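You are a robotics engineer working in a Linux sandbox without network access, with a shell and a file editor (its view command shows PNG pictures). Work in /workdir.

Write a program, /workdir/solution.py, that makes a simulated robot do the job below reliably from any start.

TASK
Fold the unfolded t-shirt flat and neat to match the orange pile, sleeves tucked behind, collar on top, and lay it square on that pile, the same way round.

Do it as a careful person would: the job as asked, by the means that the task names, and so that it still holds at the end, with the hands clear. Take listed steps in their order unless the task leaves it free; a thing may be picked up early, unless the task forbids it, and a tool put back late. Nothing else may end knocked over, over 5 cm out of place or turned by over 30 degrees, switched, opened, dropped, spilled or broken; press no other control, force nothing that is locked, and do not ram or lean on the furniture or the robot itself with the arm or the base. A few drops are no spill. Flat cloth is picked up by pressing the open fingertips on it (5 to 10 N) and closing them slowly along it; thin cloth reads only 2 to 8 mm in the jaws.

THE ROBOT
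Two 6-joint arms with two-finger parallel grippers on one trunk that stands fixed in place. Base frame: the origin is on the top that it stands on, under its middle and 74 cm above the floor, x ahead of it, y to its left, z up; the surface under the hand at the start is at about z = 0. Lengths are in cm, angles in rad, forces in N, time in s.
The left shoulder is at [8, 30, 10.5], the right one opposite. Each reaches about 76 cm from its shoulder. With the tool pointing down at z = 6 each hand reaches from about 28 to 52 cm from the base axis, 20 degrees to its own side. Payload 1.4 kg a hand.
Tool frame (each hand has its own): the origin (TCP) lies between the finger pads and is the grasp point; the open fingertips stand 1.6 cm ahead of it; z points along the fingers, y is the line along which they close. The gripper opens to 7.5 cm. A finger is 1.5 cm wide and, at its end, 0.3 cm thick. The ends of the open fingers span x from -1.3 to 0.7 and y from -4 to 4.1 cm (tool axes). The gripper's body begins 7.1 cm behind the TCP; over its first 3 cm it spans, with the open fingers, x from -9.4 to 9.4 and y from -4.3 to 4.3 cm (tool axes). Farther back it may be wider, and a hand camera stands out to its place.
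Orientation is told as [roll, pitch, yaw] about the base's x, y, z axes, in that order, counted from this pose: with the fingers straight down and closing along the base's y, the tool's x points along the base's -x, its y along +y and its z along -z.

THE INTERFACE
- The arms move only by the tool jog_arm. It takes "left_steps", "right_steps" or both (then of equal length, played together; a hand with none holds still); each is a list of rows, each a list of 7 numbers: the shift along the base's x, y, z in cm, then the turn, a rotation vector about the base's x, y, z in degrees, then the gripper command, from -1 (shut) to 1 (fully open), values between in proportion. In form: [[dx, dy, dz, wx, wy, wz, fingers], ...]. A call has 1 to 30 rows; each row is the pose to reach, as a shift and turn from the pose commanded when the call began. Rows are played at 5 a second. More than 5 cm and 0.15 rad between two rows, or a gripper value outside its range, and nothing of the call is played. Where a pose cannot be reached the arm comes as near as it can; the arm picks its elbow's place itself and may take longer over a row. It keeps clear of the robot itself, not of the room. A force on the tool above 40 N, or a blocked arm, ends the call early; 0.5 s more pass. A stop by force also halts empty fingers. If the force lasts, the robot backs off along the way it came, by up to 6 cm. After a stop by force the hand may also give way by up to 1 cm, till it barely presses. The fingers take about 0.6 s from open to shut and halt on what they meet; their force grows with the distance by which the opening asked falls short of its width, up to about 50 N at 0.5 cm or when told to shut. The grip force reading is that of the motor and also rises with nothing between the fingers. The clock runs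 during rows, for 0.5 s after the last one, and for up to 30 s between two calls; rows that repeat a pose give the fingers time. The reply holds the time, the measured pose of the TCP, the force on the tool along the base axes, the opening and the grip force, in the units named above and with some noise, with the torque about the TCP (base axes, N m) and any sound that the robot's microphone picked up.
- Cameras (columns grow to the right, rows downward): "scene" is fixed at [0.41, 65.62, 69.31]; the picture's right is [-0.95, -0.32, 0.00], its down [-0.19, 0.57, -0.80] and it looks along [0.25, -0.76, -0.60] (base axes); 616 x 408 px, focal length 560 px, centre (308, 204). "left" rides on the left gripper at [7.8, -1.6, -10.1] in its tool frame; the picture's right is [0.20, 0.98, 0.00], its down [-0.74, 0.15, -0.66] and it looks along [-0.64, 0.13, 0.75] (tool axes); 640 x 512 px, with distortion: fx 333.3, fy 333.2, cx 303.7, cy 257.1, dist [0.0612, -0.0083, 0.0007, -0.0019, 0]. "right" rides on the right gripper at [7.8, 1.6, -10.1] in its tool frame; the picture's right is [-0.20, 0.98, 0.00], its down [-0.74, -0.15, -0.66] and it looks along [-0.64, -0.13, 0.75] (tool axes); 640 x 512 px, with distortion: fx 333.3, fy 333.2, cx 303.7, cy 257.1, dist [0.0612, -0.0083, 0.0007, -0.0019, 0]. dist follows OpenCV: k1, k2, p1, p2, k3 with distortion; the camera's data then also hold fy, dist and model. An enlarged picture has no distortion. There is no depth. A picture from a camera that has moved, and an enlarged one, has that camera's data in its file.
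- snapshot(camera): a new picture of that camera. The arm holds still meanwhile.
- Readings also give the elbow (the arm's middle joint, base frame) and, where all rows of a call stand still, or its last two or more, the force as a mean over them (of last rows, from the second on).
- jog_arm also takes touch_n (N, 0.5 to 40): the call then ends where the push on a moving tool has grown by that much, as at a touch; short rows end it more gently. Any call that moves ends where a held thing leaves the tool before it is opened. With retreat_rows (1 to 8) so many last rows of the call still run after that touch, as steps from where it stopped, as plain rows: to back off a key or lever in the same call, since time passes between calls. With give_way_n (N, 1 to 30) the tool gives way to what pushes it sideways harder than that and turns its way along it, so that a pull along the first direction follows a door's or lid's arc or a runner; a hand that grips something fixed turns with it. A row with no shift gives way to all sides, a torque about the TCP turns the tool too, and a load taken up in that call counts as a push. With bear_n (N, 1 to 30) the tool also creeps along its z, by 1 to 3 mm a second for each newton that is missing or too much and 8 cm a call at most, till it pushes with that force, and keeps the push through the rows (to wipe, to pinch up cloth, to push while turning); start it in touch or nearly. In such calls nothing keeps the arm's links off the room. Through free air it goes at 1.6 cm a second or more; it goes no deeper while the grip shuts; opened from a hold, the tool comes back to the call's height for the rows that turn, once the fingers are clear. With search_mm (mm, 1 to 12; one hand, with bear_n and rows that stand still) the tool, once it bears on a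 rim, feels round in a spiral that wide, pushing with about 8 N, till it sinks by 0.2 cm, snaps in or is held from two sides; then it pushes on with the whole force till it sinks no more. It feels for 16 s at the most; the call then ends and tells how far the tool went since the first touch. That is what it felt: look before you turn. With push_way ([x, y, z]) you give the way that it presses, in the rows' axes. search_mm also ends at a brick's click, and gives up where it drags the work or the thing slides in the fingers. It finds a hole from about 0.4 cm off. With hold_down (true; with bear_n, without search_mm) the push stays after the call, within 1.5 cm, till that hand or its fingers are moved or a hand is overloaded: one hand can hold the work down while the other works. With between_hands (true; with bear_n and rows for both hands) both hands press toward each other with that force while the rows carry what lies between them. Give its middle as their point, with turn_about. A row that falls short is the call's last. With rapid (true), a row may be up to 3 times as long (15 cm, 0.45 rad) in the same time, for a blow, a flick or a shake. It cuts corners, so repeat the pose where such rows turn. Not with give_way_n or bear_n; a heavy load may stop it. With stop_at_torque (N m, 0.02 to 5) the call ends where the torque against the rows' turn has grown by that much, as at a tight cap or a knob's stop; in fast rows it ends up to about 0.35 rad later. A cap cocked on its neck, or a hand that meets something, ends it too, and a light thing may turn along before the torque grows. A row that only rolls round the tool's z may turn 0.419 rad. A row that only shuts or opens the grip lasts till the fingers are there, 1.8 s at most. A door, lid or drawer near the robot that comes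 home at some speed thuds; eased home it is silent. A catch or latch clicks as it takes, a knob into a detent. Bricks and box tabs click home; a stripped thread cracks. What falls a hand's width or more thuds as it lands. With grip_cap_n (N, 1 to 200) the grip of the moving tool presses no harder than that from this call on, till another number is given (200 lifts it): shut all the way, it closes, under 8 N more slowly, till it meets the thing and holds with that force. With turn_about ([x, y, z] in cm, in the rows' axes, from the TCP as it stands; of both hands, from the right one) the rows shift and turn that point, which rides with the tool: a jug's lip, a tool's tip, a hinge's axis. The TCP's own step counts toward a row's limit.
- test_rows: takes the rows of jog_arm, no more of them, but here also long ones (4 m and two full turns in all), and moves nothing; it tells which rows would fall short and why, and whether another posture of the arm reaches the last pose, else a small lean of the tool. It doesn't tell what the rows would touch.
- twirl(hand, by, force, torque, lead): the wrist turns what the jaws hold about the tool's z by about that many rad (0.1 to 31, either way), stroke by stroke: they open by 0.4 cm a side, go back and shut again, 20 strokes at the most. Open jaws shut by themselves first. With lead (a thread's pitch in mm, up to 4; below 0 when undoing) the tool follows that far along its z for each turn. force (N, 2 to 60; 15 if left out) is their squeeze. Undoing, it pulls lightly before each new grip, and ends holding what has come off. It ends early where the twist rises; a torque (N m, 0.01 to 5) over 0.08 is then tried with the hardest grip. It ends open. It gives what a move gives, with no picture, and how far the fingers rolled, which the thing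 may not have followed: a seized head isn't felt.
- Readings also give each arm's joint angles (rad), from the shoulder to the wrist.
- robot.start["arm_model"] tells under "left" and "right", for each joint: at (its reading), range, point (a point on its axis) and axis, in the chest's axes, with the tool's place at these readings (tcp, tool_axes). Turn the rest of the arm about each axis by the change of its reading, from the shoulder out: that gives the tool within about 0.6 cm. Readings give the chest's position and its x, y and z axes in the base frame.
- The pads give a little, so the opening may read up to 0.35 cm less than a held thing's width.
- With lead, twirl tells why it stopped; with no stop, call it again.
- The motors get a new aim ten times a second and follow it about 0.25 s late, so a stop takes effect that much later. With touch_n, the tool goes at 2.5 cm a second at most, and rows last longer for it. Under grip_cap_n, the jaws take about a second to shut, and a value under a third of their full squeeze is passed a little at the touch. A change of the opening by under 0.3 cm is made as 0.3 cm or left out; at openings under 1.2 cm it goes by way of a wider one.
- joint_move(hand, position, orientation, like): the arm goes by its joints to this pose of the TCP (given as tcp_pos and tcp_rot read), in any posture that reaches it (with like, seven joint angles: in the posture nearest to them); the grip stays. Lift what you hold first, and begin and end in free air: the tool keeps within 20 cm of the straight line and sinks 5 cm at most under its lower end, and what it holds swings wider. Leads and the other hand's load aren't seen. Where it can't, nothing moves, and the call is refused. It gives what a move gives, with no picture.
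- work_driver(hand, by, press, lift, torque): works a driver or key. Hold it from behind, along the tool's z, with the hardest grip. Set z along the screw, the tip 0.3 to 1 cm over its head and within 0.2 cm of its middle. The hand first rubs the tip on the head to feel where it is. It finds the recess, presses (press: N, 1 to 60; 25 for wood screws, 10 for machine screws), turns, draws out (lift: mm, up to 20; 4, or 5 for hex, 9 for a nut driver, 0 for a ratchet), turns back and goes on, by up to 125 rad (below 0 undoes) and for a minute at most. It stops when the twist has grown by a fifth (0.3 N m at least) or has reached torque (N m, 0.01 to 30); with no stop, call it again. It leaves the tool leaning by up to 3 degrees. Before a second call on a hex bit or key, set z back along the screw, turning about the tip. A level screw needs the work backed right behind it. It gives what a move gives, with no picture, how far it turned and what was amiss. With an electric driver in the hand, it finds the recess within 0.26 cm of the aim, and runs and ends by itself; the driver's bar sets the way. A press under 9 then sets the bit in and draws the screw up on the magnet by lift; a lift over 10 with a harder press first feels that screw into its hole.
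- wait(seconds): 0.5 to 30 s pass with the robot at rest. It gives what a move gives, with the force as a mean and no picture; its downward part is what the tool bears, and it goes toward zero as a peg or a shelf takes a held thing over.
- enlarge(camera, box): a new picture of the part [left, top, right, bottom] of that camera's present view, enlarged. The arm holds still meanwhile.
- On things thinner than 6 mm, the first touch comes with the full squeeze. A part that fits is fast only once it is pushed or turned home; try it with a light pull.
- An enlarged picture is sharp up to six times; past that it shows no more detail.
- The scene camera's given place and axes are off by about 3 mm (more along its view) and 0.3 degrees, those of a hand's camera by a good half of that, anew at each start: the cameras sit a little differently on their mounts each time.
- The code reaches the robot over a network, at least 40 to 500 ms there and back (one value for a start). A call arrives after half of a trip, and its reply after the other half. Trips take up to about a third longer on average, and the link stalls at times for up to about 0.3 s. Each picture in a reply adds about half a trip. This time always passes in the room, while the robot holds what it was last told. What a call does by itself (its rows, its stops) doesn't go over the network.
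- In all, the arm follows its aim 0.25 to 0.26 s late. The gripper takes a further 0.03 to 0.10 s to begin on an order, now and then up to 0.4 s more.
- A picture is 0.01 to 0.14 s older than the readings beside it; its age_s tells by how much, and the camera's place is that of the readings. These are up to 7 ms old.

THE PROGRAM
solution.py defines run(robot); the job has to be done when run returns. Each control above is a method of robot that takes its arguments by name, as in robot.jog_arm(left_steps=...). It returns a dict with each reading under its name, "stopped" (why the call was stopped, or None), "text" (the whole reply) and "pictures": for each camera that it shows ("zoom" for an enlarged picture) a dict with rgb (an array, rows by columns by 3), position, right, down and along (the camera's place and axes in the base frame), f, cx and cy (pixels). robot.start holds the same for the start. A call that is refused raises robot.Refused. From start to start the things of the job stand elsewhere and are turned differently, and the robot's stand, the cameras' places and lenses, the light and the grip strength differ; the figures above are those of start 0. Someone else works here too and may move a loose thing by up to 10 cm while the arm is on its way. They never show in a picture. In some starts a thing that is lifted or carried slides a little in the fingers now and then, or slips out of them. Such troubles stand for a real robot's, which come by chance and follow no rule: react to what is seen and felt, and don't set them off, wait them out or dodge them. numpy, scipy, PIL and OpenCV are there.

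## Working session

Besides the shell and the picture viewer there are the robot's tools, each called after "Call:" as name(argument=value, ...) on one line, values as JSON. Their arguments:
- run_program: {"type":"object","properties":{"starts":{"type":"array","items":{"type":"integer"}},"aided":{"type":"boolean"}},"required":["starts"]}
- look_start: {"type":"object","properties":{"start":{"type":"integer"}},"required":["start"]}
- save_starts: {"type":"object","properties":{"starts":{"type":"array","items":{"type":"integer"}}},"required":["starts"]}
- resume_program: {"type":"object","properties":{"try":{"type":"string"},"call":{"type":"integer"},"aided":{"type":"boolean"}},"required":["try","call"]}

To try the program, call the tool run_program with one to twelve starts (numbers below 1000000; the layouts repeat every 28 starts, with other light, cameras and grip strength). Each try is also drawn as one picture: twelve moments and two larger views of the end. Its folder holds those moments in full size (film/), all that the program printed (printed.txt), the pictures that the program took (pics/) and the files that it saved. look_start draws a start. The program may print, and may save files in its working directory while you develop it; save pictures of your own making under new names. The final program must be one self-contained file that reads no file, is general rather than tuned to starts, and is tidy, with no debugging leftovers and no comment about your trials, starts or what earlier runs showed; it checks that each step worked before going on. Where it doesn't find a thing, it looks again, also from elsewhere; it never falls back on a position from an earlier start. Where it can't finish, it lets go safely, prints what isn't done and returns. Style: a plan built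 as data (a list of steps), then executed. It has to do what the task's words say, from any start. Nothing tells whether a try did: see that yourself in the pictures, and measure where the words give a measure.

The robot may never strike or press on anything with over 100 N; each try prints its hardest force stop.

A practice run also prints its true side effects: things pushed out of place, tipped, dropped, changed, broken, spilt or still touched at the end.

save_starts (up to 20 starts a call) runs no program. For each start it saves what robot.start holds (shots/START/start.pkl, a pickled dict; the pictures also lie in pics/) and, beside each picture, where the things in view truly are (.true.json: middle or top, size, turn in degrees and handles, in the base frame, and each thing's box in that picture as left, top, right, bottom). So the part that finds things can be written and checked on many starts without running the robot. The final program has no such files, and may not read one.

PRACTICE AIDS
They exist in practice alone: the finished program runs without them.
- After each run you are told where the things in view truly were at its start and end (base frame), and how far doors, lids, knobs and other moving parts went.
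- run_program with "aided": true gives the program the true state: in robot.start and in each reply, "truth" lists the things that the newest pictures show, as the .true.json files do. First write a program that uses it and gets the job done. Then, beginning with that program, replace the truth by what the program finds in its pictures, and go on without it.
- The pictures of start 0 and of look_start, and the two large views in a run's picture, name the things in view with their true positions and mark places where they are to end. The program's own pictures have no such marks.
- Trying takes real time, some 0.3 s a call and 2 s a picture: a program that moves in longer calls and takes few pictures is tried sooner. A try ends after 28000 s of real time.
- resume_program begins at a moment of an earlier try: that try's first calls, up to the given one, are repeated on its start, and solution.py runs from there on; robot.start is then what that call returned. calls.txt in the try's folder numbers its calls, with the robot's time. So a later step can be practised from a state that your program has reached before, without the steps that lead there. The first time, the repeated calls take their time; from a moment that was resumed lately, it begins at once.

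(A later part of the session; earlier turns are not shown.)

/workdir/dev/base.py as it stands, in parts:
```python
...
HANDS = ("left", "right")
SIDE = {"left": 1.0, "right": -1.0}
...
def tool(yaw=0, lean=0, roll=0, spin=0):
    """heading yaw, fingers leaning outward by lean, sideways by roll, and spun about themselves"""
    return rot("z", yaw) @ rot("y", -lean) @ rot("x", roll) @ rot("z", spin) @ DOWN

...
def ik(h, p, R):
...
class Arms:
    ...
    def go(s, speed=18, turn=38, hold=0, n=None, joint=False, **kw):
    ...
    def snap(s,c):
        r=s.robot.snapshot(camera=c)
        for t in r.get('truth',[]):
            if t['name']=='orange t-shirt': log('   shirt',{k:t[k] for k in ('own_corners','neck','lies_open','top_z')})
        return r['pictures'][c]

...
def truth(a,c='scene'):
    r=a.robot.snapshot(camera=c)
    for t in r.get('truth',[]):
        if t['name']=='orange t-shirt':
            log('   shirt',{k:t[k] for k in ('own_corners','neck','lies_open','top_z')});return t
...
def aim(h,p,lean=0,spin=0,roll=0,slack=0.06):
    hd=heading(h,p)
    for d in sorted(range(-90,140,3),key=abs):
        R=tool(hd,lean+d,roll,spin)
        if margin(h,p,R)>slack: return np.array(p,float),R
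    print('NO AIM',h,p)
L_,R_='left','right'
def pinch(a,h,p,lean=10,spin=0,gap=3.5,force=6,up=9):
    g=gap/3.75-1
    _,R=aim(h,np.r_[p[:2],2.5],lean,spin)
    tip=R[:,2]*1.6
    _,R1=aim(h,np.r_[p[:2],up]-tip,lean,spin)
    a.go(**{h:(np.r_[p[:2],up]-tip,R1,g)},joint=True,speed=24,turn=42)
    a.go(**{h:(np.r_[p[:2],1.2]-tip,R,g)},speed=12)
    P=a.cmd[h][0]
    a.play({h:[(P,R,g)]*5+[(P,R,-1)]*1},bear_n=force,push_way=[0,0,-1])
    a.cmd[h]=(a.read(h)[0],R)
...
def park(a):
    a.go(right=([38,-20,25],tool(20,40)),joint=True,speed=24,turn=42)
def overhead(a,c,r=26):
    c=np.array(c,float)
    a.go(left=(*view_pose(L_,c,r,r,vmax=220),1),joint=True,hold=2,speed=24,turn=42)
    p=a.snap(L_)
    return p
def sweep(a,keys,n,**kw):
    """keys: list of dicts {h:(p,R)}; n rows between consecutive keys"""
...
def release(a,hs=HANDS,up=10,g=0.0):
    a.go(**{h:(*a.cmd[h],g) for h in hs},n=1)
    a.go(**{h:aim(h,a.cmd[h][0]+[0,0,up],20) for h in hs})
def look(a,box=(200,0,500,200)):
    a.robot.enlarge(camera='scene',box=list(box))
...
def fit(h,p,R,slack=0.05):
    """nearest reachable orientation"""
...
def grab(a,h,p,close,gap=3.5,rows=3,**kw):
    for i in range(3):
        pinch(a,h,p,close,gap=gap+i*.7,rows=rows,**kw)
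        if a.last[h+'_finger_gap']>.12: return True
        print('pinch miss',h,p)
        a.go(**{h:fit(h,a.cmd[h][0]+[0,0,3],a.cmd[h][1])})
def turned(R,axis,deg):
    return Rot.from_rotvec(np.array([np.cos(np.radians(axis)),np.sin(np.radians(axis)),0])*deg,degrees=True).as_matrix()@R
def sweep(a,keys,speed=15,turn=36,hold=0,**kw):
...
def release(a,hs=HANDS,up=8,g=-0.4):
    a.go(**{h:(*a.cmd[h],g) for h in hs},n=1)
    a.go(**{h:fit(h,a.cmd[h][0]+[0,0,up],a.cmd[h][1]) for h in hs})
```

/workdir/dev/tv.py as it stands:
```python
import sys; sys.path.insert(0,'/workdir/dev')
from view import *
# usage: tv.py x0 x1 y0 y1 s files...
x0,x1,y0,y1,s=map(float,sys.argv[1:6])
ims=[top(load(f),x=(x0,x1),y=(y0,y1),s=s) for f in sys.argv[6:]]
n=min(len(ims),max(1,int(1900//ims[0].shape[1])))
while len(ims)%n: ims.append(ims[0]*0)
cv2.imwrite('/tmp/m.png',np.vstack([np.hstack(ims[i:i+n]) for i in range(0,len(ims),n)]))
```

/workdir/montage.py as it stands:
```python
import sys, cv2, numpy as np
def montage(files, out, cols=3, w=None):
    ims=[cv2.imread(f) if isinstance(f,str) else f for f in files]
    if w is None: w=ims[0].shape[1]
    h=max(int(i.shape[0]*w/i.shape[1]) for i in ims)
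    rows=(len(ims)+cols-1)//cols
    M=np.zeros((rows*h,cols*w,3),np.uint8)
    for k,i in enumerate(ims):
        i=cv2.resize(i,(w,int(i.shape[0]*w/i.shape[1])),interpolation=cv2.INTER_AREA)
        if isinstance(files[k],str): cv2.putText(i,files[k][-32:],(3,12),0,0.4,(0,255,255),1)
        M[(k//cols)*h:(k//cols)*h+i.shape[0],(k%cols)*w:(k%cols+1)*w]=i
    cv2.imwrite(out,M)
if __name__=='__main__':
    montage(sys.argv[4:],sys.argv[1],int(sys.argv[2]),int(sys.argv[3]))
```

View /tmp/m.png

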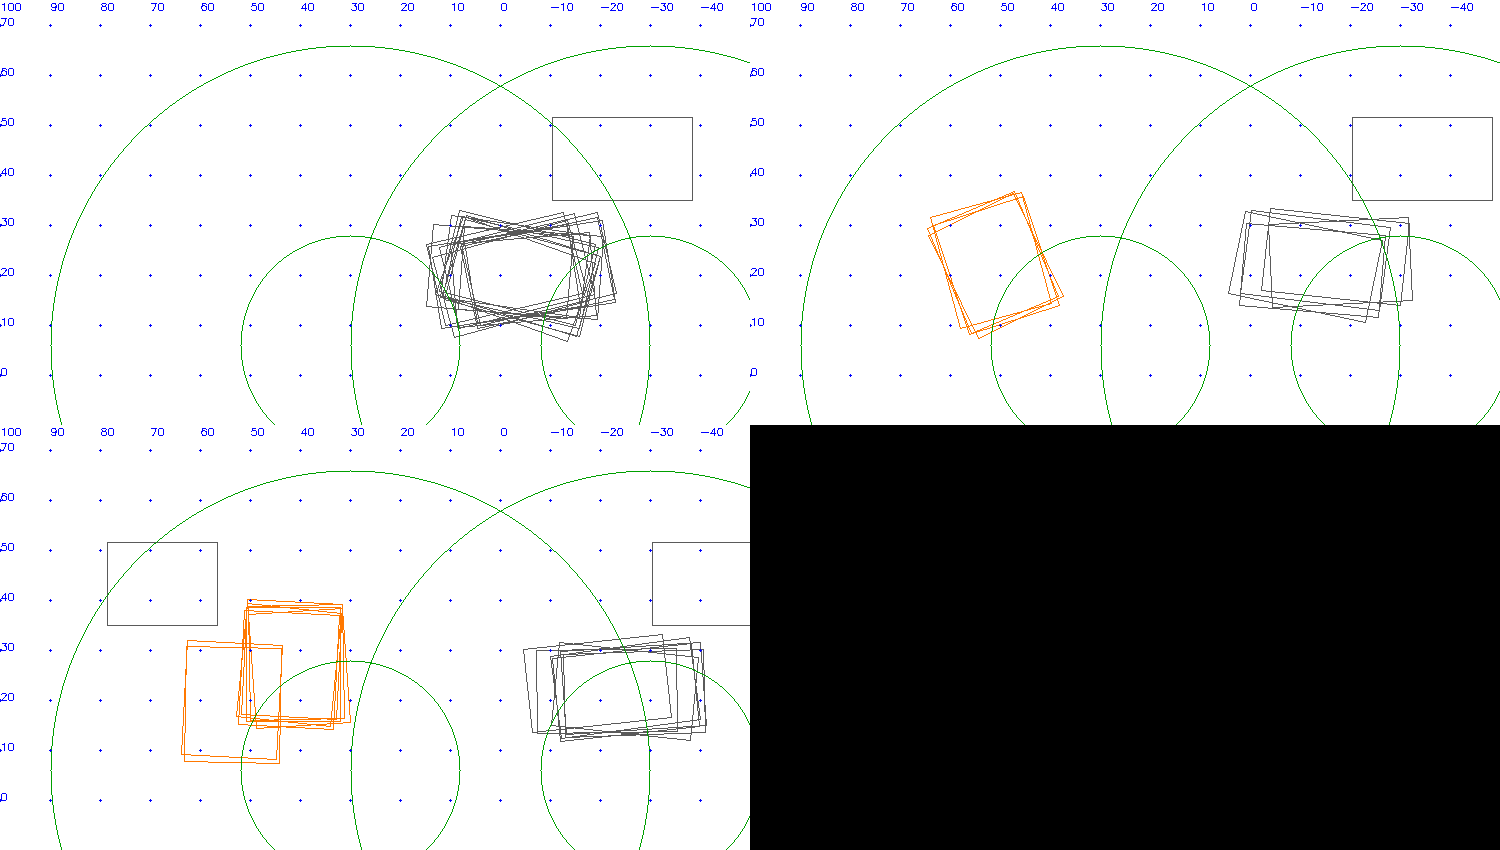

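```bash
cd /workdir && cat dev/base.py > solution.py; cat >> solution.py <<'E'
def run(robot):
    a=Arms(robot)
    grab(a,L_,[38.3,38.5],-35,gap=3.2,prefer=0)
    grab(a,R_,[33.2,9.3],0,gap=3.2)
    sp={h:np.degrees(ik(h,*a.cmd[h])[5]) for h in HANDS};print(sp)
    def two(c,z,half,lean,ang=-8):
        u=np.array([-np.sin(np.radians(ang)),np.cos(np.radians(ang))])
        return {h:aim(h,np.r_[np.array(c)+u*half*SIDE[h],z],lean,sp[h]) for h in HANDS}
    sweep(a,[two((42,24),20,14.6,30),two((52,23),44,14.6,75)],hold=3,grip_cap_n=200)
    truth(a)
    sweep(a,[two((63,23),37,14.6,75)],hold=3)
    truth(a)
    sweep(a,[two((63-36*t,23+5*t),37-34*t**1.2,14.4,75-65*t) for t in (.25,.5,.75,1)])
    truth(a)
    release(a)
    park(a)
    overhead(a,(46,24))
    truth(a)
E
```

```text
(no output)
```

Call:
resume_program(try="runs/015_start27", call=91, aided=true)

```text
start 27: the program ran to its end; ended at 167 s after 18 calls; force stops 0; side effects: none; picture: runs/020_start27/film.png
truly, at the start (base frame, cm): orange t-shirt middle [20.2, -8.1, 3.9], its own corners (two of the hem, then the upper outer ends) [[21.4, -2.8, 0.5], [22.0, -9.3, 0.6], [23.6, -16.1, 0.5], [15.0, -2.1, 0.5]], the middle of its top edge [21.6, -13.5, 4.5], 17% lying open; red napkin middle [43.3, -31.1, 2.0], its own corners [[35.5, -36.4, 2.3], [51.3, -37.0, 0.7], [51.2, -24.7, 0.5], [35.8, -24.8, 1.0]], 24% lying open; napkin tub middle [43.3, -24.5, 3.0], turned -90.0 degrees; green napkin middle [43.4, -17.8, 2.0], its own corners [[36.3, -26.6, 0.6], [50.9, -25.8, 0.6], [51.2, -12.2, 0.7], [35.4, -12.8, 0.5]], 27% lying open; laundry tub middle [20.6, -8.0, 3.5], turned -81.0 degrees
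truly, at the end (base frame, cm): orange t-shirt middle [41.0, 27.1, 0.5], its own corners (two of the hem, then the upper outer ends) [[64.8, 41.9, 0.2], [57.4, 14.5, 0.2], [29.3, 4.6, 1.2], [31.1, 49.8, 0.1]], the middle of its top edge [22.1, 28.0, 0.2], 92% lying open; green napkin middle [43.4, -17.8, 2.0], its own corners [[36.3, -26.6, 0.6], [50.9, -25.8, 0.6], [51.2, -12.2, 0.7], [35.4, -12.8, 0.5]], 27% lying open; napkin tub middle [43.3, -24.5, 3.0], turned -90.0 degrees; red napkin middle [43.3, -31.1, 2.0], its own corners [[35.5, -36.4, 2.3], [51.3, -37.0, 0.7], [51.2, -24.7, 0.5], [35.8, -24.8, 1.0]], 24% lying open; laundry tub middle [20.6, -8.0, 3.5], turned -81.0 degrees
{'left': np.float64(36.413198236932274), 'right': np.float64(33.52292096918567)}
```

```bash
cd /workdir && cat runs/020_start27/log.txt | cut -c1-170; python3 dev/tv.py 15 72 -5 58 12 $(ls runs/020_start27/pics/*.png | tail -2); tail -1 runs/020_start27/calls.txt
```

```text
level left [38.3 38.5  5. ] (55, 0, 0)
t=126.5 real 1.8/3.3 left cmd [38.3 38.5  9.6] at [38.12, 38.39, 9.71] F [2.3, 1.3, 2.5] gap 3.2 0.0
t=128.0 real 2.9/1.5 left cmd [38.3 38.5  2.2] at [38.09, 38.38, 2.27] F [-5.3, -1.1, -0.1] gap 3.2 0.2
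t=140.0 real 44.4/12.0 left cmd [38.3 38.5  2.2] at [38.43, 38.15, 1.63] F [1.8, 1.1, 6.8] gap 0.32 14.9
level right [33.2  9.3  5. ] (90, 8, 0)
t=142.8 real 12.5/2.8 right cmd [33.2  9.1  9.6] at [33.18, 9.16, 9.53] F [5.3, 8.3, 1.4] gap 3.24 0.1
t=144.1 real 4.8/1.3 right cmd [33.2  9.1  2.2] at [33.25, 9.11, 2.37] F [4.1, 7.2, 2.3] gap 3.24 0.1
t=147.1 real 13.6/3.0 right cmd [33.2  9.1  2.2] at [33.53, 9.11, 2.03] F [2.6, 4.8, 10.4] gap 0.29 47.6
t=151.4 real 18.4/4.3 left cmd [54.  37.5 44. ] at [53.6, 37.77, 43.3] F [1.5, 0.7, 1.1] gap 0.32 15.0
t=151.4 real 18.4/4.3 right cmd [50.   8.5 44. ] at [49.59, 8.61, 43.3] F [0.4, 0.3, 0.9] gap 0.29 47.1
   shirt {'own_corners': [[56.1, 44.3, 11.2], [51.4, 14.7, 6.3], [54.0, 4.6, 35.3], [51.0, 43.6, 44.6]], 'neck': [47.5, 23.8, 38.0], 'lies_open': 0.19, 'top_z': 47.0}
t=153.7 real 9.0/2.3 left cmd [65.  37.5 37. ] at [64.53, 37.69, 36.25] F [-0.2, 0.0, 0.9] gap 0.32 14.5
t=153.7 real 9.0/2.3 right cmd [61.   8.5 37. ] at [60.63, 8.69, 35.95] F [4.3, 3.8, 1.7] gap 0.29 48.1
   shirt {'own_corners': [[65.5, 44.5, 4.0], [61.6, 15.5, 0.2], [64.8, 4.9, 27.5], [62.1, 43.5, 37.5]], 'neck': [58.7, 23.7, 30.4], 'lies_open': 0.18, 'top_z': 39.8}
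t=158.1 real 19.0/4.4 left cmd [29.  42.3  3. ] at [28.77, 42.45, 2.78] F [-2.4, -2.2, 0.2] gap 0.32 14.6
t=158.1 real 19.0/4.4 right cmd [25.  13.7  3. ] at [24.91, 13.87, 2.68] F [1.0, 1.5, 1.4] gap 0.29 47.0
   shirt {'own_corners': [[64.8, 41.9, 0.2], [57.4, 14.5, 0.2], [29.3, 4.9, 1.6], [31.0, 49.6, 0.1]], 'neck': [22.1, 28.0, 0.2], 'lies_open': 0.91, 'top_z': 2.8}
t=159.4 real 4.6/1.3 left cmd [29.  42.3  3. ] at [28.73, 42.51, 2.75] F [-0.2, 0.4, 0.2] gap 2.23 0.0
t=159.4 real 4.6/1.3 right cmd [25.  13.7  3. ] at [24.86, 13.82, 2.53] F [-2.0, -4.4, -1.4] gap 2.27 0.1
t=160.7 real 4.4/1.3 left cmd [29.  42.3 11. ] at [28.7, 42.52, 10.63] F [-1.0, -2.3, -2.9] gap 2.23 0.0
t=160.7 real 4.4/1.3 right cmd [25.  13.7 11. ] at [24.7, 13.7, 10.42] F [-3.5, -9.4, -2.2] gap 2.27 0.1
t=163.4 real 2.5/2.7 right cmd [ 38. -20.  25.] at [37.7, -20.0, 24.44] F [2.2, 2.0, 2.2] gap 2.27 0.0
t=166.7 real 1.9/3.3 left cmd [34.3 33.  37.3] at [33.97, 33.43, 36.97] F [0.6, -1.5, -2.1] gap 7.49 0.1
   shirt {'own_corners': [[64.8, 41.9, 0.2], [57.4, 14.5, 0.2], [29.3, 4.6, 1.2], [31.1, 49.8, 0.1]], 'neck': [22.1, 28.0, 0.2], 'lies_open': 0.92, 'top_z': 2.5}
   shirt {'own_corners': [[64.8, 41.9, 0.2], [57.4, 14.5, 0.2], [29.3, 4.6, 1.2], [31.1, 49.8, 0.1]], 'neck': [22.1, 28.0, 0.2], 'lies_open': 0.92, 'top_z': 2.5}
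109 166.8 s snapshot
```

View /tmp/m.png

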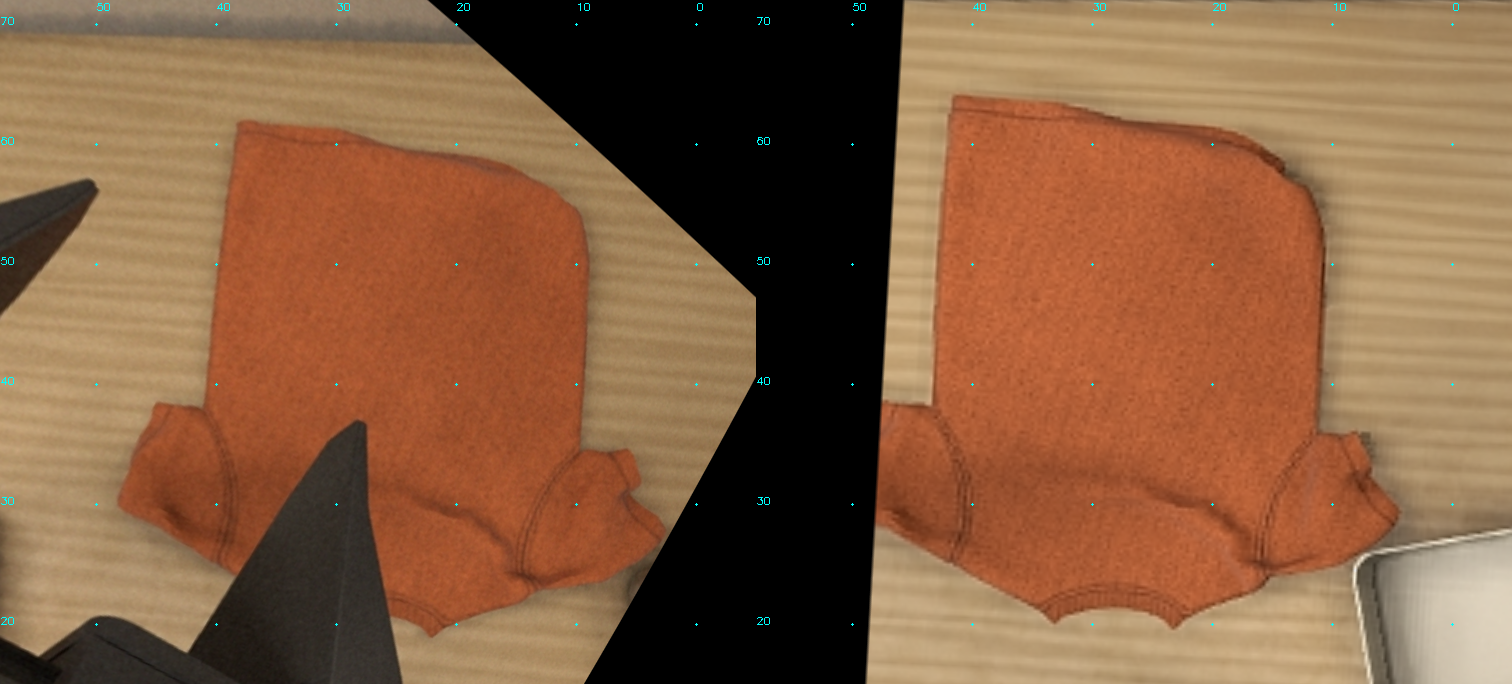

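```bash
cd /workdir
cat >> dev/base.py <<'E'
def arc(a,h,p1,height,zend=2.6,tilt=0,speed=10,n=6):
    p0,R0=a.cmd[h];d=np.r_[np.array(p1)-p0[:2],0];ax=np.degrees(np.arctan2(d[1],d[0]))+90
    keys=[]
    for t in np.arange(1,n+1)/n:
        s=(1-np.cos(np.pi*t))/2
        p=p0+d*s;p[2]=p0[2]+(zend-p0[2])*s+height*np.sin(np.pi*t)
        keys.append({h:fit(h,p,turned(R0,ax,-tilt*s))})
    sweep(a,keys,speed=speed,hold=1)
def side_look(a):
    a.go(left=aim(L_,[30,62,22],30),joint=True,speed=30,turn=42)
    look(a,(290,0,470,170))
E
cat dev/base.py > solution.py; cat >> solution.py <<'E'
def run(robot):
    a=Arms(robot)
    grab(a,L_,[47,41.7],87,gap=3.2)
    arc(a,L_,[46.5,31],4.5)
    look(a,(290,0,470,170))
    release(a,[L_])
    side_look(a)
    grab(a,L_,[35,10],87,gap=3.2)
    arc(a,L_,[36,27],7)
    look(a,(290,0,470,170))
    release(a,[L_])
    side_look(a)
E
```

```text
(no output)
```

Call:
resume_program(try="runs/020_start27", call=109, aided=true)

```text
start 27: the program crashed; ended at 201 s after 17 calls; force stops 0; side effects: none; picture: runs/021_start27/film.png
truly, at the start (base frame, cm): orange t-shirt middle [20.2, -8.1, 3.9], its own corners (two of the hem, then the upper outer ends) [[21.4, -2.8, 0.5], [22.0, -9.3, 0.6], [23.6, -16.1, 0.5], [15.0, -2.1, 0.5]], the middle of its top edge [21.6, -13.5, 4.5], 17% lying open; red napkin middle [43.3, -31.1, 2.0], its own corners [[35.5, -36.4, 2.3], [51.3, -37.0, 0.7], [51.2, -24.7, 0.5], [35.8, -24.8, 1.0]], 24% lying open; napkin tub middle [43.3, -24.5, 3.0], turned -90.0 degrees; green napkin middle [43.4, -17.8, 2.0], its own corners [[36.3, -26.6, 0.6], [50.9, -25.8, 0.6], [51.2, -12.2, 0.7], [35.4, -12.8, 0.5]], 27% lying open; laundry tub middle [20.6, -8.0, 3.5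], turned -81.0 degrees
truly, at the end (base frame, cm): orange t-shirt middle [41.7, 28.5, 0.8], its own corners (two of the hem, then the upper outer ends) [[62.5, 37.4, 1.3], [57.0, 14.3, 1.0], [35.1, 21.8, 1.6], [38.3, 46.0, 0.1]], the middle of its top edge [22.4, 29.0, 0.2], 61% lying open; green napkin middle [43.4, -17.8, 2.0], its own corners [[36.3, -26.6, 0.6], [50.9, -25.8, 0.6], [51.2, -12.2, 0.7], [35.4, -12.8, 0.5]], 27% lying open; napkin tub middle [43.3, -24.5, 3.0], turned -90.0 degrees; red napkin middle [43.3, -31.1, 2.0], its own corners [[35.5, -36.4, 2.3], [51.3, -37.0, 0.7], [51.2, -24.7, 0.5], [35.8, -24.8, 1.0]], 24% lying open; laundry tub middle [20.6, -8.0, 3.5], turned -81.0 degrees
Traceback (most recent call last):
  File "solution.py", line 302, in run
    side_look(a)
    ~~~~~~~~~^^^
  File "solution.py", line 289, in side_look
    a.go(left=aim(L_,[30,62,22],30),joint=True,speed=30,turn=42)
    ~~~~^^^^^^^^^^^^^^^^^^^^^^^^^^^^^^^^^^^^^^^^^^^^^^^^^^^^^^^^
  File "solution.py", line 83, in go
    return s.play(path, **kw)
           ~~~~~~^^^^^^^^^^^^
  File "solution.py", line 92, in play
    s.last = s.robot.jog_arm(**args, **kw)
             ~~~~~~~~~~~~~~~^^^^^^^^^^^^^^
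Refused: row 5 steps farther than a row can; nothing moved
```

```bash
cd /workdir && cat runs/021_start27/log.txt | cut -c1-150; python3 montage.py /tmp/m.png 3 540 $(ls runs/021_start27/pics/*zoom.png | tail -3)
```

```text
level left [47.  41.7  5. ] (-3, 0, 0)
t=171.6 real 2.8/4.8 left cmd [47.  41.7  9.6] at [46.91, 41.53, 9.65] F [2.4, 1.2, 1.6] gap 3.13 0.0
t=172.9 real 1.4/1.3 left cmd [47.  41.7  2.2] at [46.9, 41.6, 2.31] F [3.7, 1.1, 1.3] gap 3.13 0.2
t=175.7 real 10.3/2.8 left cmd [47.  41.7  2.2] at [46.82, 41.37, 1.72] F [3.6, 0.6, 7.2] gap 0.22 37.0
t=178.8 real 12.8/3.1 left cmd [46.5 31.   2.6] at [46.67, 31.18, 2.39] F [-1.6, -0.6, 1.5] gap 0.22 37.5
t=179.9 real 3.9/1.1 left cmd [46.5 31.   2.6] at [46.59, 31.19, 2.23] F [-2.6, 0.2, -0.3] gap 2.23 0.1
t=181.0 real 2.6/1.1 left cmd [46.5 31.  10.6] at [46.56, 31.2, 10.1] F [-1.2, 0.2, -2.6] gap 2.23 0.0
t=183.2 real 1.1/2.2 left cmd [30. 62. 22.] at [30.12, 62.2, 21.51] F [2.4, 3.3, 0.9] gap 2.23 0.1
level left [35 10  5] (-3, 0, 0)
t=186.7 real 2.1/3.5 left cmd [35.  10.   9.6] at [35.18, 10.15, 9.29] F [1.6, -1.4, 0.8] gap 3.13 0.0
t=188.1 real 2.9/1.4 left cmd [35.  10.   2.2] at [35.07, 10.16, 1.95] F [2.4, -2.2, 6.2] gap 3.13 0.1
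t=195.4 real 37.5/7.3 left cmd [35.  10.   2.2] at [34.96, 10.26, 1.93] F [0.5, 0.4, 7.8] gap 0.4 19.6
t=199.2 real 19.0/3.8 left cmd [36.  27.   2.6] at [36.2, 26.96, 2.45] F [0.9, -0.1, 1.1] gap 0.4 18.0
t=200.2 real 6.0/1.0 left cmd [36.  27.   2.6] at [36.11, 26.96, 2.34] F [3.1, -0.5, 0.5] gap 2.27 0.2
t=201.4 real 5.6/1.2 left cmd [36.  27.  10.6] at [36.09, 26.97, 10.07] F [0.5, 0.0, -2.3] gap 2.27 0.0
```

View /tmp/m.png

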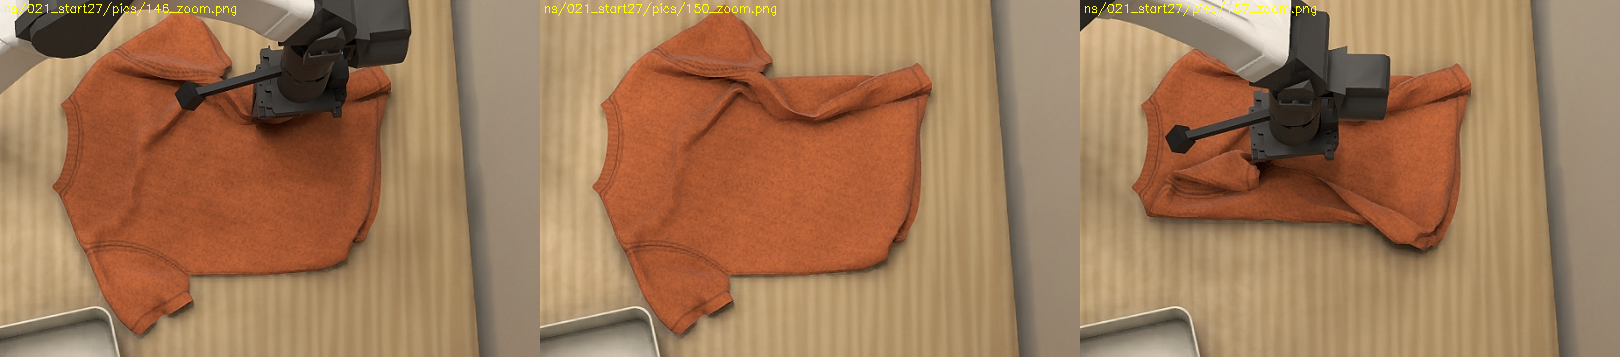

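View /workdir/runs/021_start27/film.png

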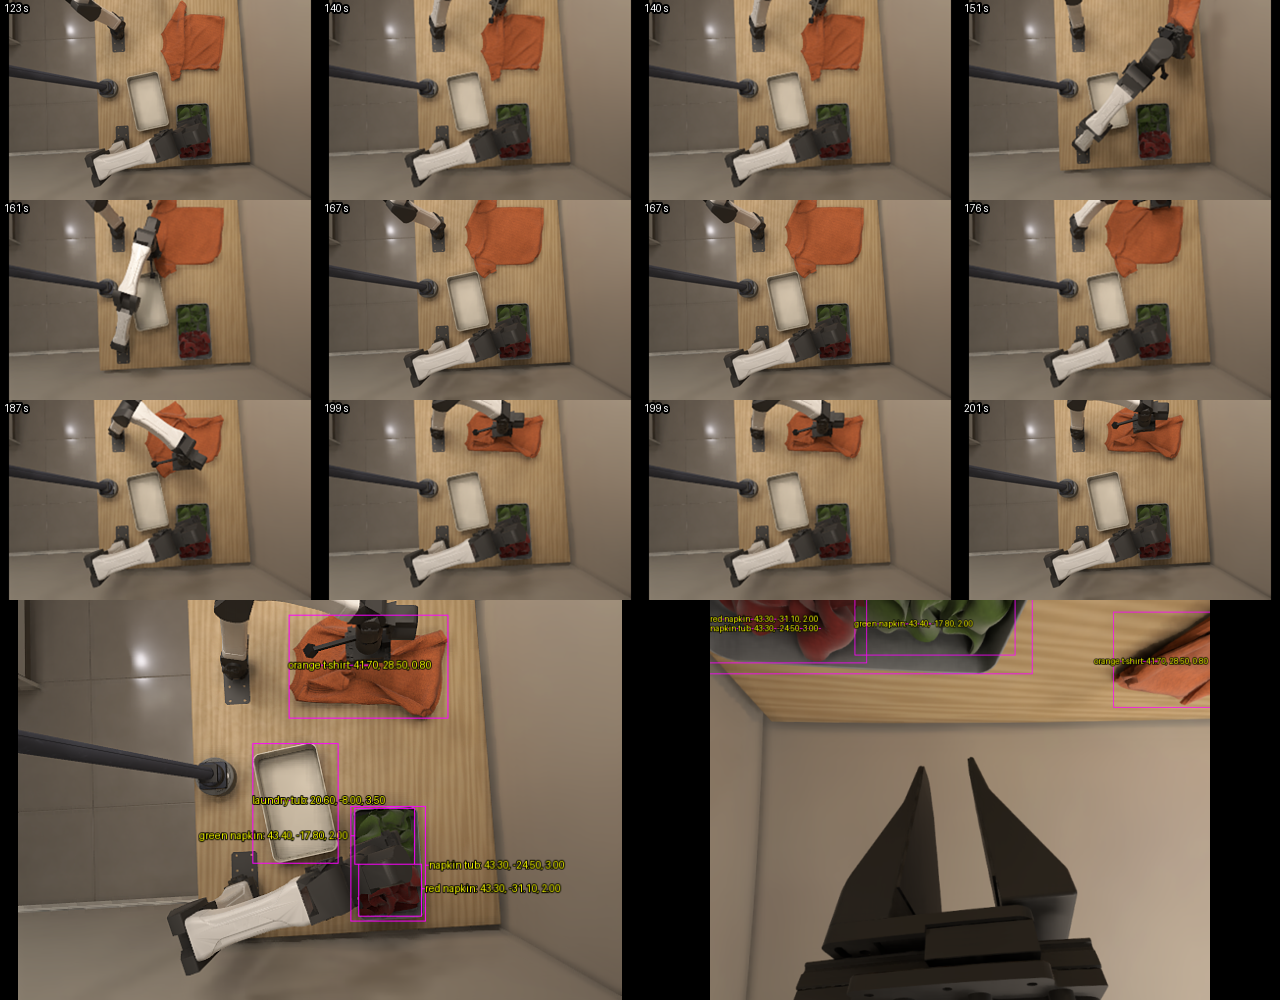

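```bash
cd /workdir && sed -i 's/joint=True,speed=30,turn=42)/joint=True,speed=20,turn=38)/; s/joint=True,speed=24,turn=42)/joint=True,speed=22,turn=40)/' dev/base.py && cat dev/base.py > solution.py; cat >> solution.py <<'E'
def run(robot):
    a=Arms(robot)
    grab(a,L_,[61.7,40.6],88,gap=3.2)
    arc(a,L_,[61,31.5],3.5)
    release(a,[L_])
    side_look(a)
    grab(a,L_,[34.5,47.3],75,gap=3.2)
    arc(a,L_,[34,27.5],8)
    release(a,[L_])
    side_look(a)
    grab(a,L_,[32.5,8],110,gap=3.2)
    arc(a,L_,[33.5,27],8)
    release(a,[L_])
    side_look(a)
E
```

```text
(no output)
```

Call:
resume_program(try="runs/020_start27", call=109, aided=true)

```text
start 27: the program ran to its end; ended at 232 s after 24 calls; force stops 0; side effects: none; picture: runs/022_start27/film.png
truly, at the start (base frame, cm): orange t-shirt middle [20.2, -8.1, 3.9], its own corners (two of the hem, then the upper outer ends) [[21.4, -2.8, 0.5], [22.0, -9.3, 0.6], [23.6, -16.1, 0.5], [15.0, -2.1, 0.5]], the middle of its top edge [21.6, -13.5, 4.5], 17% lying open; red napkin middle [43.3, -31.1, 2.0], its own corners [[35.5, -36.4, 2.3], [51.3, -37.0, 0.7], [51.2, -24.7, 0.5], [35.8, -24.8, 1.0]], 24% lying open; napkin tub middle [43.3, -24.5, 3.0], turned -90.0 degrees; green napkin middle [43.4, -17.8, 2.0], its own corners [[36.3, -26.6, 0.6], [50.9, -25.8, 0.6], [51.2, -12.2, 0.7], [35.4, -12.8, 0.5]], 27% lying open; laundry tub middle [20.6, -8.0, 3.5], turned -81.0 degrees
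truly, at the end (base frame, cm): orange t-shirt middle [42.6, 26.9, 0.9], its own corners (two of the hem, then the upper outer ends) [[63.3, 32.3, 2.4], [57.7, 15.0, 0.6], [34.7, 22.3, 4.0], [36.8, 29.0, 2.0]], the middle of its top edge [23.0, 29.4, 0.2], 55% lying open; folded orange t-shirt middle [19.0, 69.3, 3.1], turned -87.0 degrees; green napkin middle [43.4, -17.8, 2.0], its own corners [[36.3, -26.6, 0.6], [50.9, -25.8, 0.6], [51.2, -12.2, 0.7], [35.4, -12.8, 0.5]], 27% lying open; napkin tub middle [43.3, -24.5, 3.0], turned -90.0 degrees; folded orange t-shirt middle [20.1, 69.8, 1.0], turned -90.0 degrees; red napkin middle [43.3, -31.1, 2.0], its own corners [[35.5, -36.4, 2.3], [51.3, -37.0, 0.7], [51.2, -24.7, 0.5], [35.8, -24.8, 1.0]], 24% lying open; laundry tub middle [20.6, -8.0, 3.5], turned -81.0 degrees; towel tub middle [43.3, 87.5, 3.0], turned -90.0 degrees
```

```bash
cd /workdir && R=$(ls -d runs/* | tail -1) && grep -v level $R/log.txt | cut -c1-150 | grep -v 'gap [23]'; python3 dev/tv.py 15 70 2 52 12 $(ls $R/pics/*zoom.png | tail -3); tail -1 $R/calls.txt
```

```text
t=180.8 real 22.2/7.7 left cmd [61.  40.6  2. ] at [61.62, 40.4, 0.8] F [-4.6, -1.1, 6.6] gap 0.25 11.9
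t=183.4 real 8.0/2.6 left cmd [61.  31.5  2.6] at [60.32, 31.61, 1.86] F [1.6, -0.4, 0.6] gap 0.25 12.4
t=200.3 real 26.2/7.4 left cmd [34.5 47.3  2.2] at [33.58, 47.37, 1.68] F [2.5, -0.3, 9.6] gap 0.36 33.8
t=204.7 real 18.0/4.4 left cmd [34.  27.5  2.6] at [34.33, 27.57, 2.37] F [-0.2, 0.0, 3.1] gap 0.36 33.2
t=222.6 real 29.3/7.4 left cmd [32.5  8.   2.2] at [32.42, 8.2, 1.89] F [2.3, 0.0, 9.2] gap 0.22 49.9
t=227.0 real 26.3/4.4 left cmd [33.5 27.   2.6] at [33.79, 26.81, 2.42] F [-2.2, -0.5, 2.8] gap 0.22 50.7
133 231.9 s enlarge
```

View /tmp/m.png

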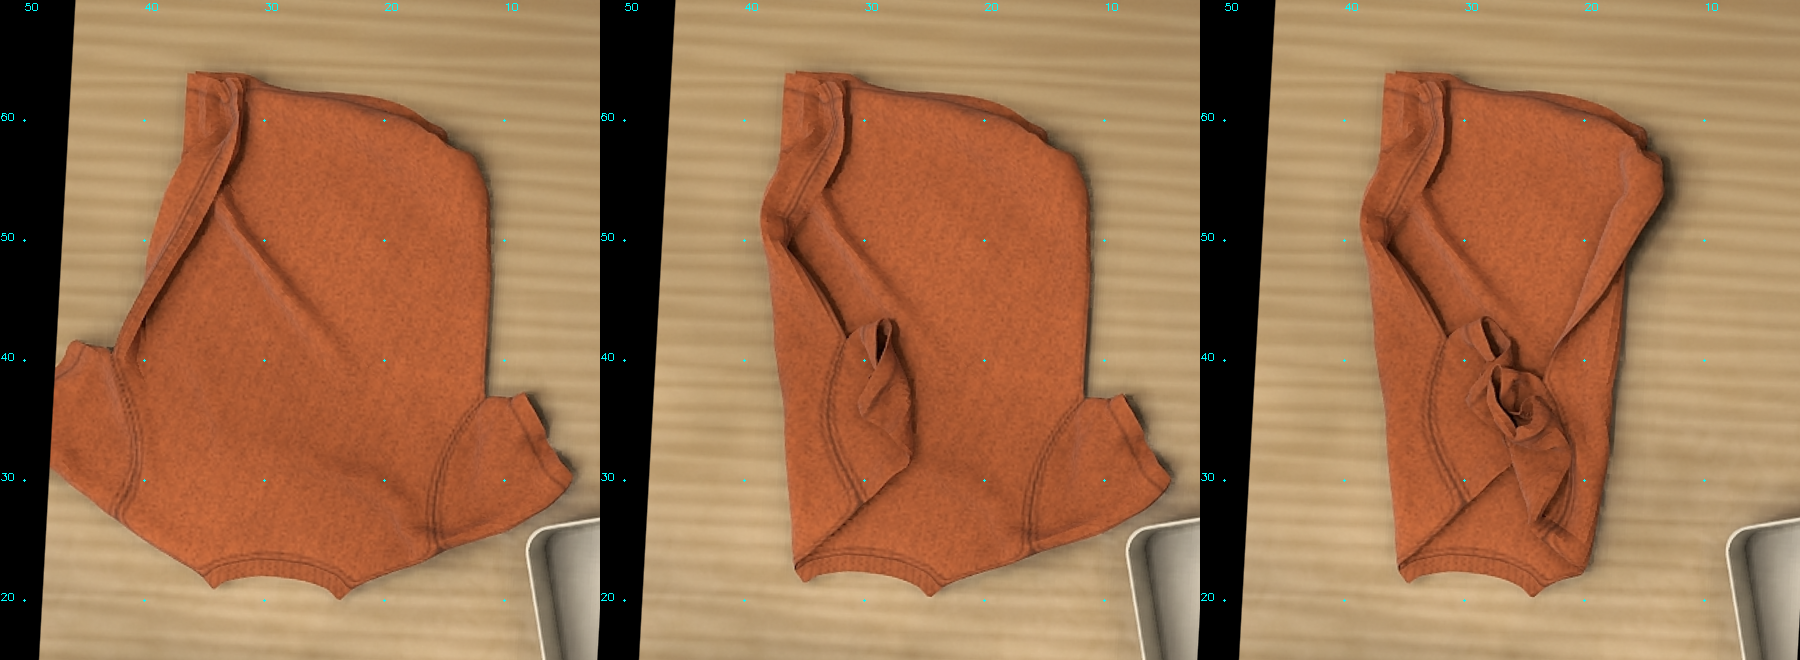

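```bash
cd /workdir && cat >> dev/base.py <<'E'
def line(c,z,ang,half,leanmin=0):
    """both hands on a line with direction ang (right->left), closing across it; z of finger tips"""
    u=np.array([np.cos(np.radians(ang)),np.sin(np.radians(ang))]);out={}
    for h in HANDS:
        tip=np.r_[np.array(c)+u*half*SIDE[h],z]
        p,R=fit(h,tip+[0,0,1.6],tool(ang))
        out[h]=fit(h,tip-R[:,2]*1.6,R,0.03)
    return out
E
cat dev/base.py > solution.py; cat >> solution.py <<'E'
def run(robot):
    a=Arms(robot)
    grab(a,L_,[58.5,17],88,gap=3.2)
    grab(a,R_,[25.5,18.7],88,gap=3.2,prefer=-70)
    d=a.cmd[L_][0]-a.cmd[R_][0];half=np.linalg.norm(d[:2])/2;print(half)
    look(a,(290,0,470,170))
    sweep(a,[line((42,18),10,5,half),line((44,20),22,40,half),line((48,22),34,90,half)],hold=3)
    truth(a);a.snap(L_);a.snap(R_)
    sweep(a,[line((50,22),32,90,half),line((42,22),24,90,half),line((35,22),17.5,90,half)],hold=1,speed=12)
    truth(a)
    sweep(a,[line((42,22),16,90,half),line((50,22),9,90,half),line((58,22),1.5,90,half)],hold=1,speed=12)
    truth(a)
    release(a)
    park(a)
    side_look(a);truth(a)
E
```

```text
(no output)
```

Call:
resume_program(try="runs/020_start27", call=109, aided=true)

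```text
start 27: the program ran to its end; ended at 209 s after 21 calls; force stops 0; side effects: none; picture: runs/023_start27/film.png
truly, at the start (base frame, cm): orange t-shirt middle [20.2, -8.1, 3.9], its own corners (two of the hem, then the upper outer ends) [[21.4, -2.8, 0.5], [22.0, -9.3, 0.6], [23.6, -16.1, 0.5], [15.0, -2.1, 0.5]], the middle of its top edge [21.6, -13.5, 4.5], 17% lying open; red napkin middle [43.3, -31.1, 2.0], its own corners [[35.5, -36.4, 2.3], [51.3, -37.0, 0.7], [51.2, -24.7, 0.5], [35.8, -24.8, 1.0]], 24% lying open; napkin tub middle [43.3, -24.5, 3.0], turned -90.0 degrees; green napkin middle [43.4, -17.8, 2.0], its own corners [[36.3, -26.6, 0.6], [50.9, -25.8, 0.6], [51.2, -12.2, 0.7], [35.4, -12.8, 0.5]], 27% lying open; laundry tub middle [20.6, -8.0, 3.5], turned -81.0 degrees
truly, at the end (base frame, cm): orange t-shirt middle [45.5, 34.3, 1.9], its own corners (two of the hem, then the upper outer ends) [[48.7, 38.5, 0.2], [55.0, 35.9, 0.1], [51.1, 35.1, 0.1], [36.2, 47.5, 0.1]], the middle of its top edge [38.1, 25.5, 0.2], 32% lying open; green napkin middle [43.4, -17.8, 2.0], its own corners [[36.3, -26.6, 0.6], [50.9, -25.8, 0.6], [51.2, -12.2, 0.7], [35.4, -12.8, 0.5]], 27% lying open; napkin tub middle [43.3, -24.5, 3.0], turned -90.0 degrees; red napkin middle [43.3, -31.1, 2.0], its own corners [[35.5, -36.4, 2.3], [51.3, -37.0, 0.7], [51.2, -24.7, 0.5], [35.8, -24.8, 1.0]], 24% lying open; laundry tub middle [20.6, -8.0, 3.5], turned -81.0 degrees
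   >> 183.7 ['right hand out of reach, approached as far as the arm can: row 11 (row 11: the arm would meet the other arm; short by 4.0 cm and 0.035 rad)']
   >> 184.9 ['right hand out of reach, approached as far as the arm can: row 1 (row 1: the arm would meet the other arm; short by 2.2 cm and 0.017 rad)']
   >> 185.7 ["right hand out of reach, approached as far as the arm can: row 1 (row 1: the arm would meet the robot's body; short by 0.0 cm and 0.105 rad)"]
13.13914475907774
   >> 186.5 ['left hand out of reach, approached as far as the arm can: row 1 (row 1: the arm would meet the other arm; short by 2.0 cm and 0.035 rad)', 'right hand out of reach, approached as far as the arm can: row 1 (row 1: the arm would meet the other arm; short by 1.0 cm and 0.035 rad)', 'stopped in row 1 (left hand): the arm was blocked (forearm on the other arm); the commanded pose is now the measured one']
```

```bash
cd /workdir && R=$(ls -d runs/* | tail -1) && grep -v level $R/log.txt | cut -c1-170 | grep -v 'gap [23]'; python3 montage.py /tmp/m.png 4 480 $(ls $R/pics/*.png | tail -8); tail -1 $R/calls.txt
```

```text
t=180.8 real 32.0/7.7 left cmd [58.  17.   2.1] at [58.31, 16.64, 1.41] F [1.1, -0.9, 7.4] gap 0.29 13.1
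t=186.5 real 3.3/0.8 left cmd [46.9 35.  35.2] at [58.45, 16.55, 1.65] F [-2.7, 2.0, 0.9] gap 0.29 13.5
t=186.5 real 3.3/0.8 right cmd [46.9  7.9 34.7] at [32.65, 11.33, 15.32] F [1.9, 2.9, 2.3] gap 0.0 36.5
   shirt {'own_corners': [[66.1, 40.6, 0.8], [59.1, 14.6, 0.2], [31.1, 3.9, 1.2], [32.7, 49.4, 0.3]], 'neck': [22.5, 27.6, 0.2], 'lies_open': 0.92, 'top_z': 2.2}
   shirt {'own_corners': [[66.1, 40.6, 0.8], [59.1, 14.6, 0.2], [31.1, 3.9, 1.2], [32.7, 49.4, 0.3]], 'neck': [22.5, 27.6, 0.2], 'lies_open': 0.92, 'top_z': 2.2}
   shirt {'own_corners': [[66.1, 40.6, 0.8], [59.1, 14.6, 0.2], [31.1, 3.9, 1.2], [32.7, 49.4, 0.3]], 'neck': [22.5, 27.6, 0.2], 'lies_open': 0.92, 'top_z': 2.2}
t=192.6 real 22.1/6.1 left cmd [34.8 35.1 19.1] at [34.79, 35.17, 18.87] F [1.5, 1.1, 0.9] gap 0.29 13.1
t=192.6 real 22.1/6.1 right cmd [34.6  8.3 19. ] at [34.62, 8.29, 18.99] F [-0.8, -2.1, -0.6] gap 0.0 36.5
   shirt {'own_corners': [[47.6, 38.4, 0.2], [38.3, 35.4, 12.9], [50.6, 34.9, 0.1], [36.2, 47.5, 0.1]], 'neck': [38.1, 25.5, 0.2], 'lies_open': 0.26, 'top_z': 18.9}
t=196.1 real 13.1/3.5 left cmd [57.8 35.1  3.1] at [57.3, 35.16, 2.68] F [8.9, 2.7, 1.7] gap 0.29 13.1
t=196.1 real 13.1/3.5 right cmd [57.2  8.2  2.7] at [57.04, 8.19, 2.78] F [-1.3, -1.0, 0.8] gap 0.0 36.6
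   shirt {'own_corners': [[48.8, 38.6, 0.2], [55.6, 35.7, 0.2], [51.1, 35.1, 0.1], [36.2, 47.5, 0.1]], 'neck': [38.2, 25.5, 0.2], 'lies_open': 0.31, 'top_z': 6.0}
   shirt {'own_corners': [[48.7, 38.5, 0.2], [55.0, 35.9, 0.1], [51.1, 35.1, 0.1], [36.2, 47.5, 0.1]], 'neck': [38.1, 25.5, 0.2], 'lies_open': 0.32, 'top_z': 5.8}
130 208.5 s snapshot
```

View /tmp/m.png

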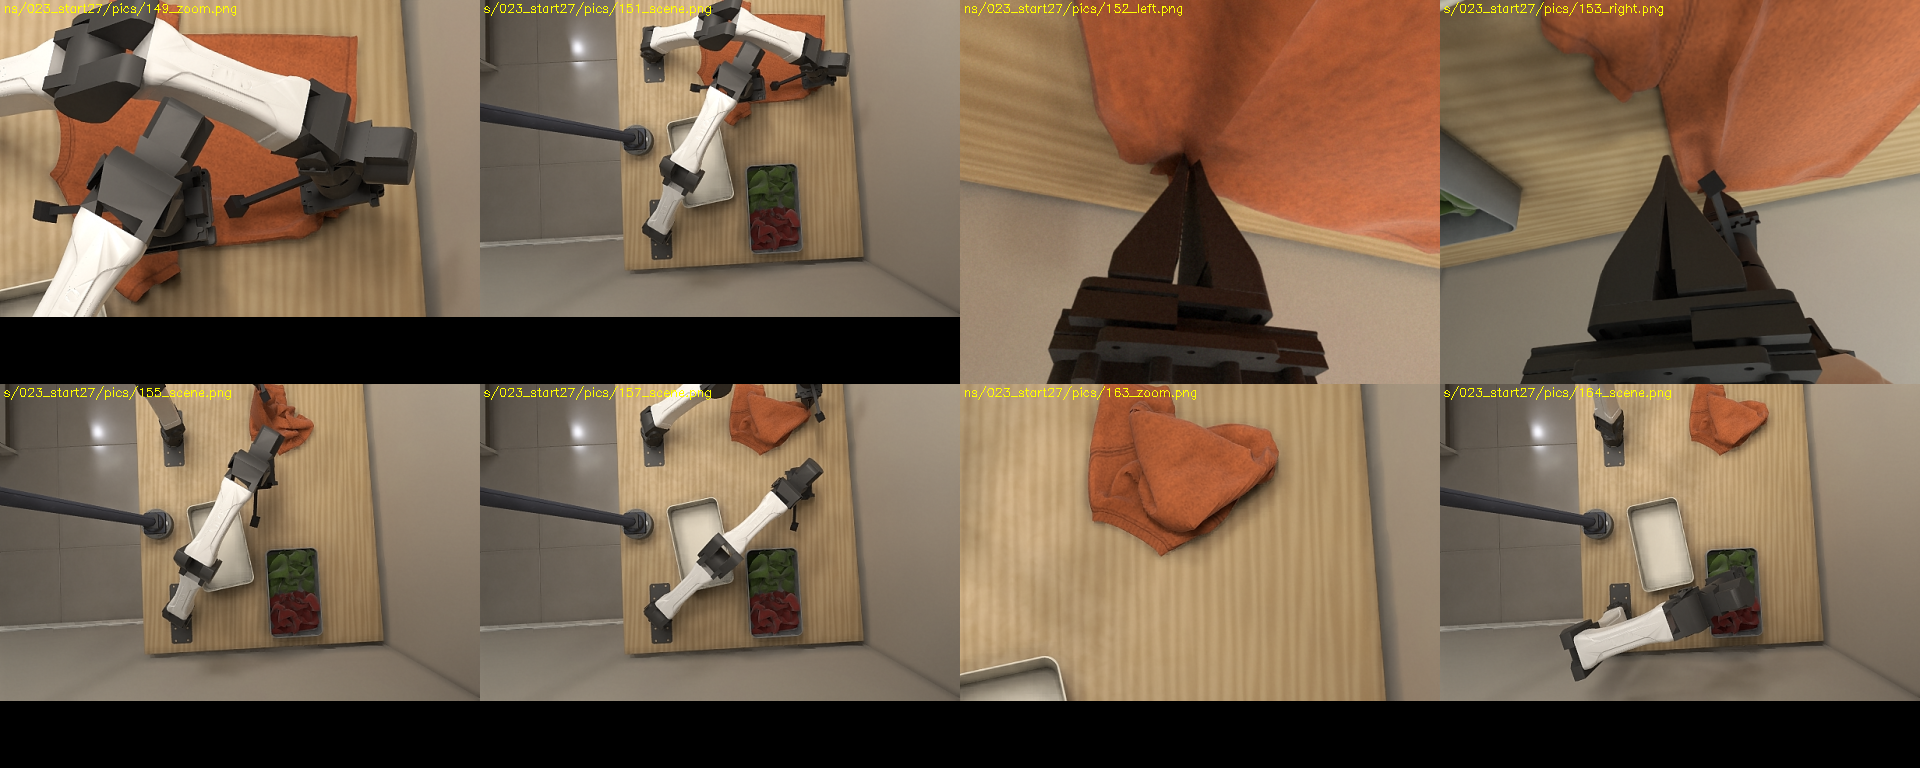

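```bash
cd /workdir && sed -i "s/            if s.last\[\"stopped\"\] or 'out of reach' in s.last\['text'\]:/            if STRICT and (s.last['stopped'] or 'out of reach' in s.last['text']): raise SystemExit\n&/; s/^HANDS = /STRICT=True\nHANDS = /" dev/base.py && cat dev/base.py > solution.py; cat >> solution.py <<'E'
def run(robot):
    a=Arms(robot)
    a.go(left=aim(L_,[50,45,25],40),joint=True,speed=22,turn=40)
    grab(a,R_,[25.5,18.7],88,gap=3.2,prefer=-70)
    grab(a,L_,[58.5,17],88,gap=3.2)
    d=a.cmd[L_][0]-a.cmd[R_][0];half=np.linalg.norm(d[:2])/2;print(half)
    look(a,(290,0,470,170))
    sweep(a,[line((43,17),8,15,half),line((45,19),22,50,half),line((48,22),34,90,half)],hold=3)
    truth(a);a.snap(L_);a.snap(R_)
    sweep(a,[line((50,22),32,90,half),line((42,22),24,90,half),line((35,22),17.5,90,half)],hold=1,speed=12)
    truth(a)
    sweep(a,[line((42,22),16,90,half),line((50,22),9,90,half),line((58,22),1.5,90,half)],hold=1,speed=12)
    truth(a)
    release(a)
    park(a)
    side_look(a);truth(a)
E
```

```text
(no output)
```

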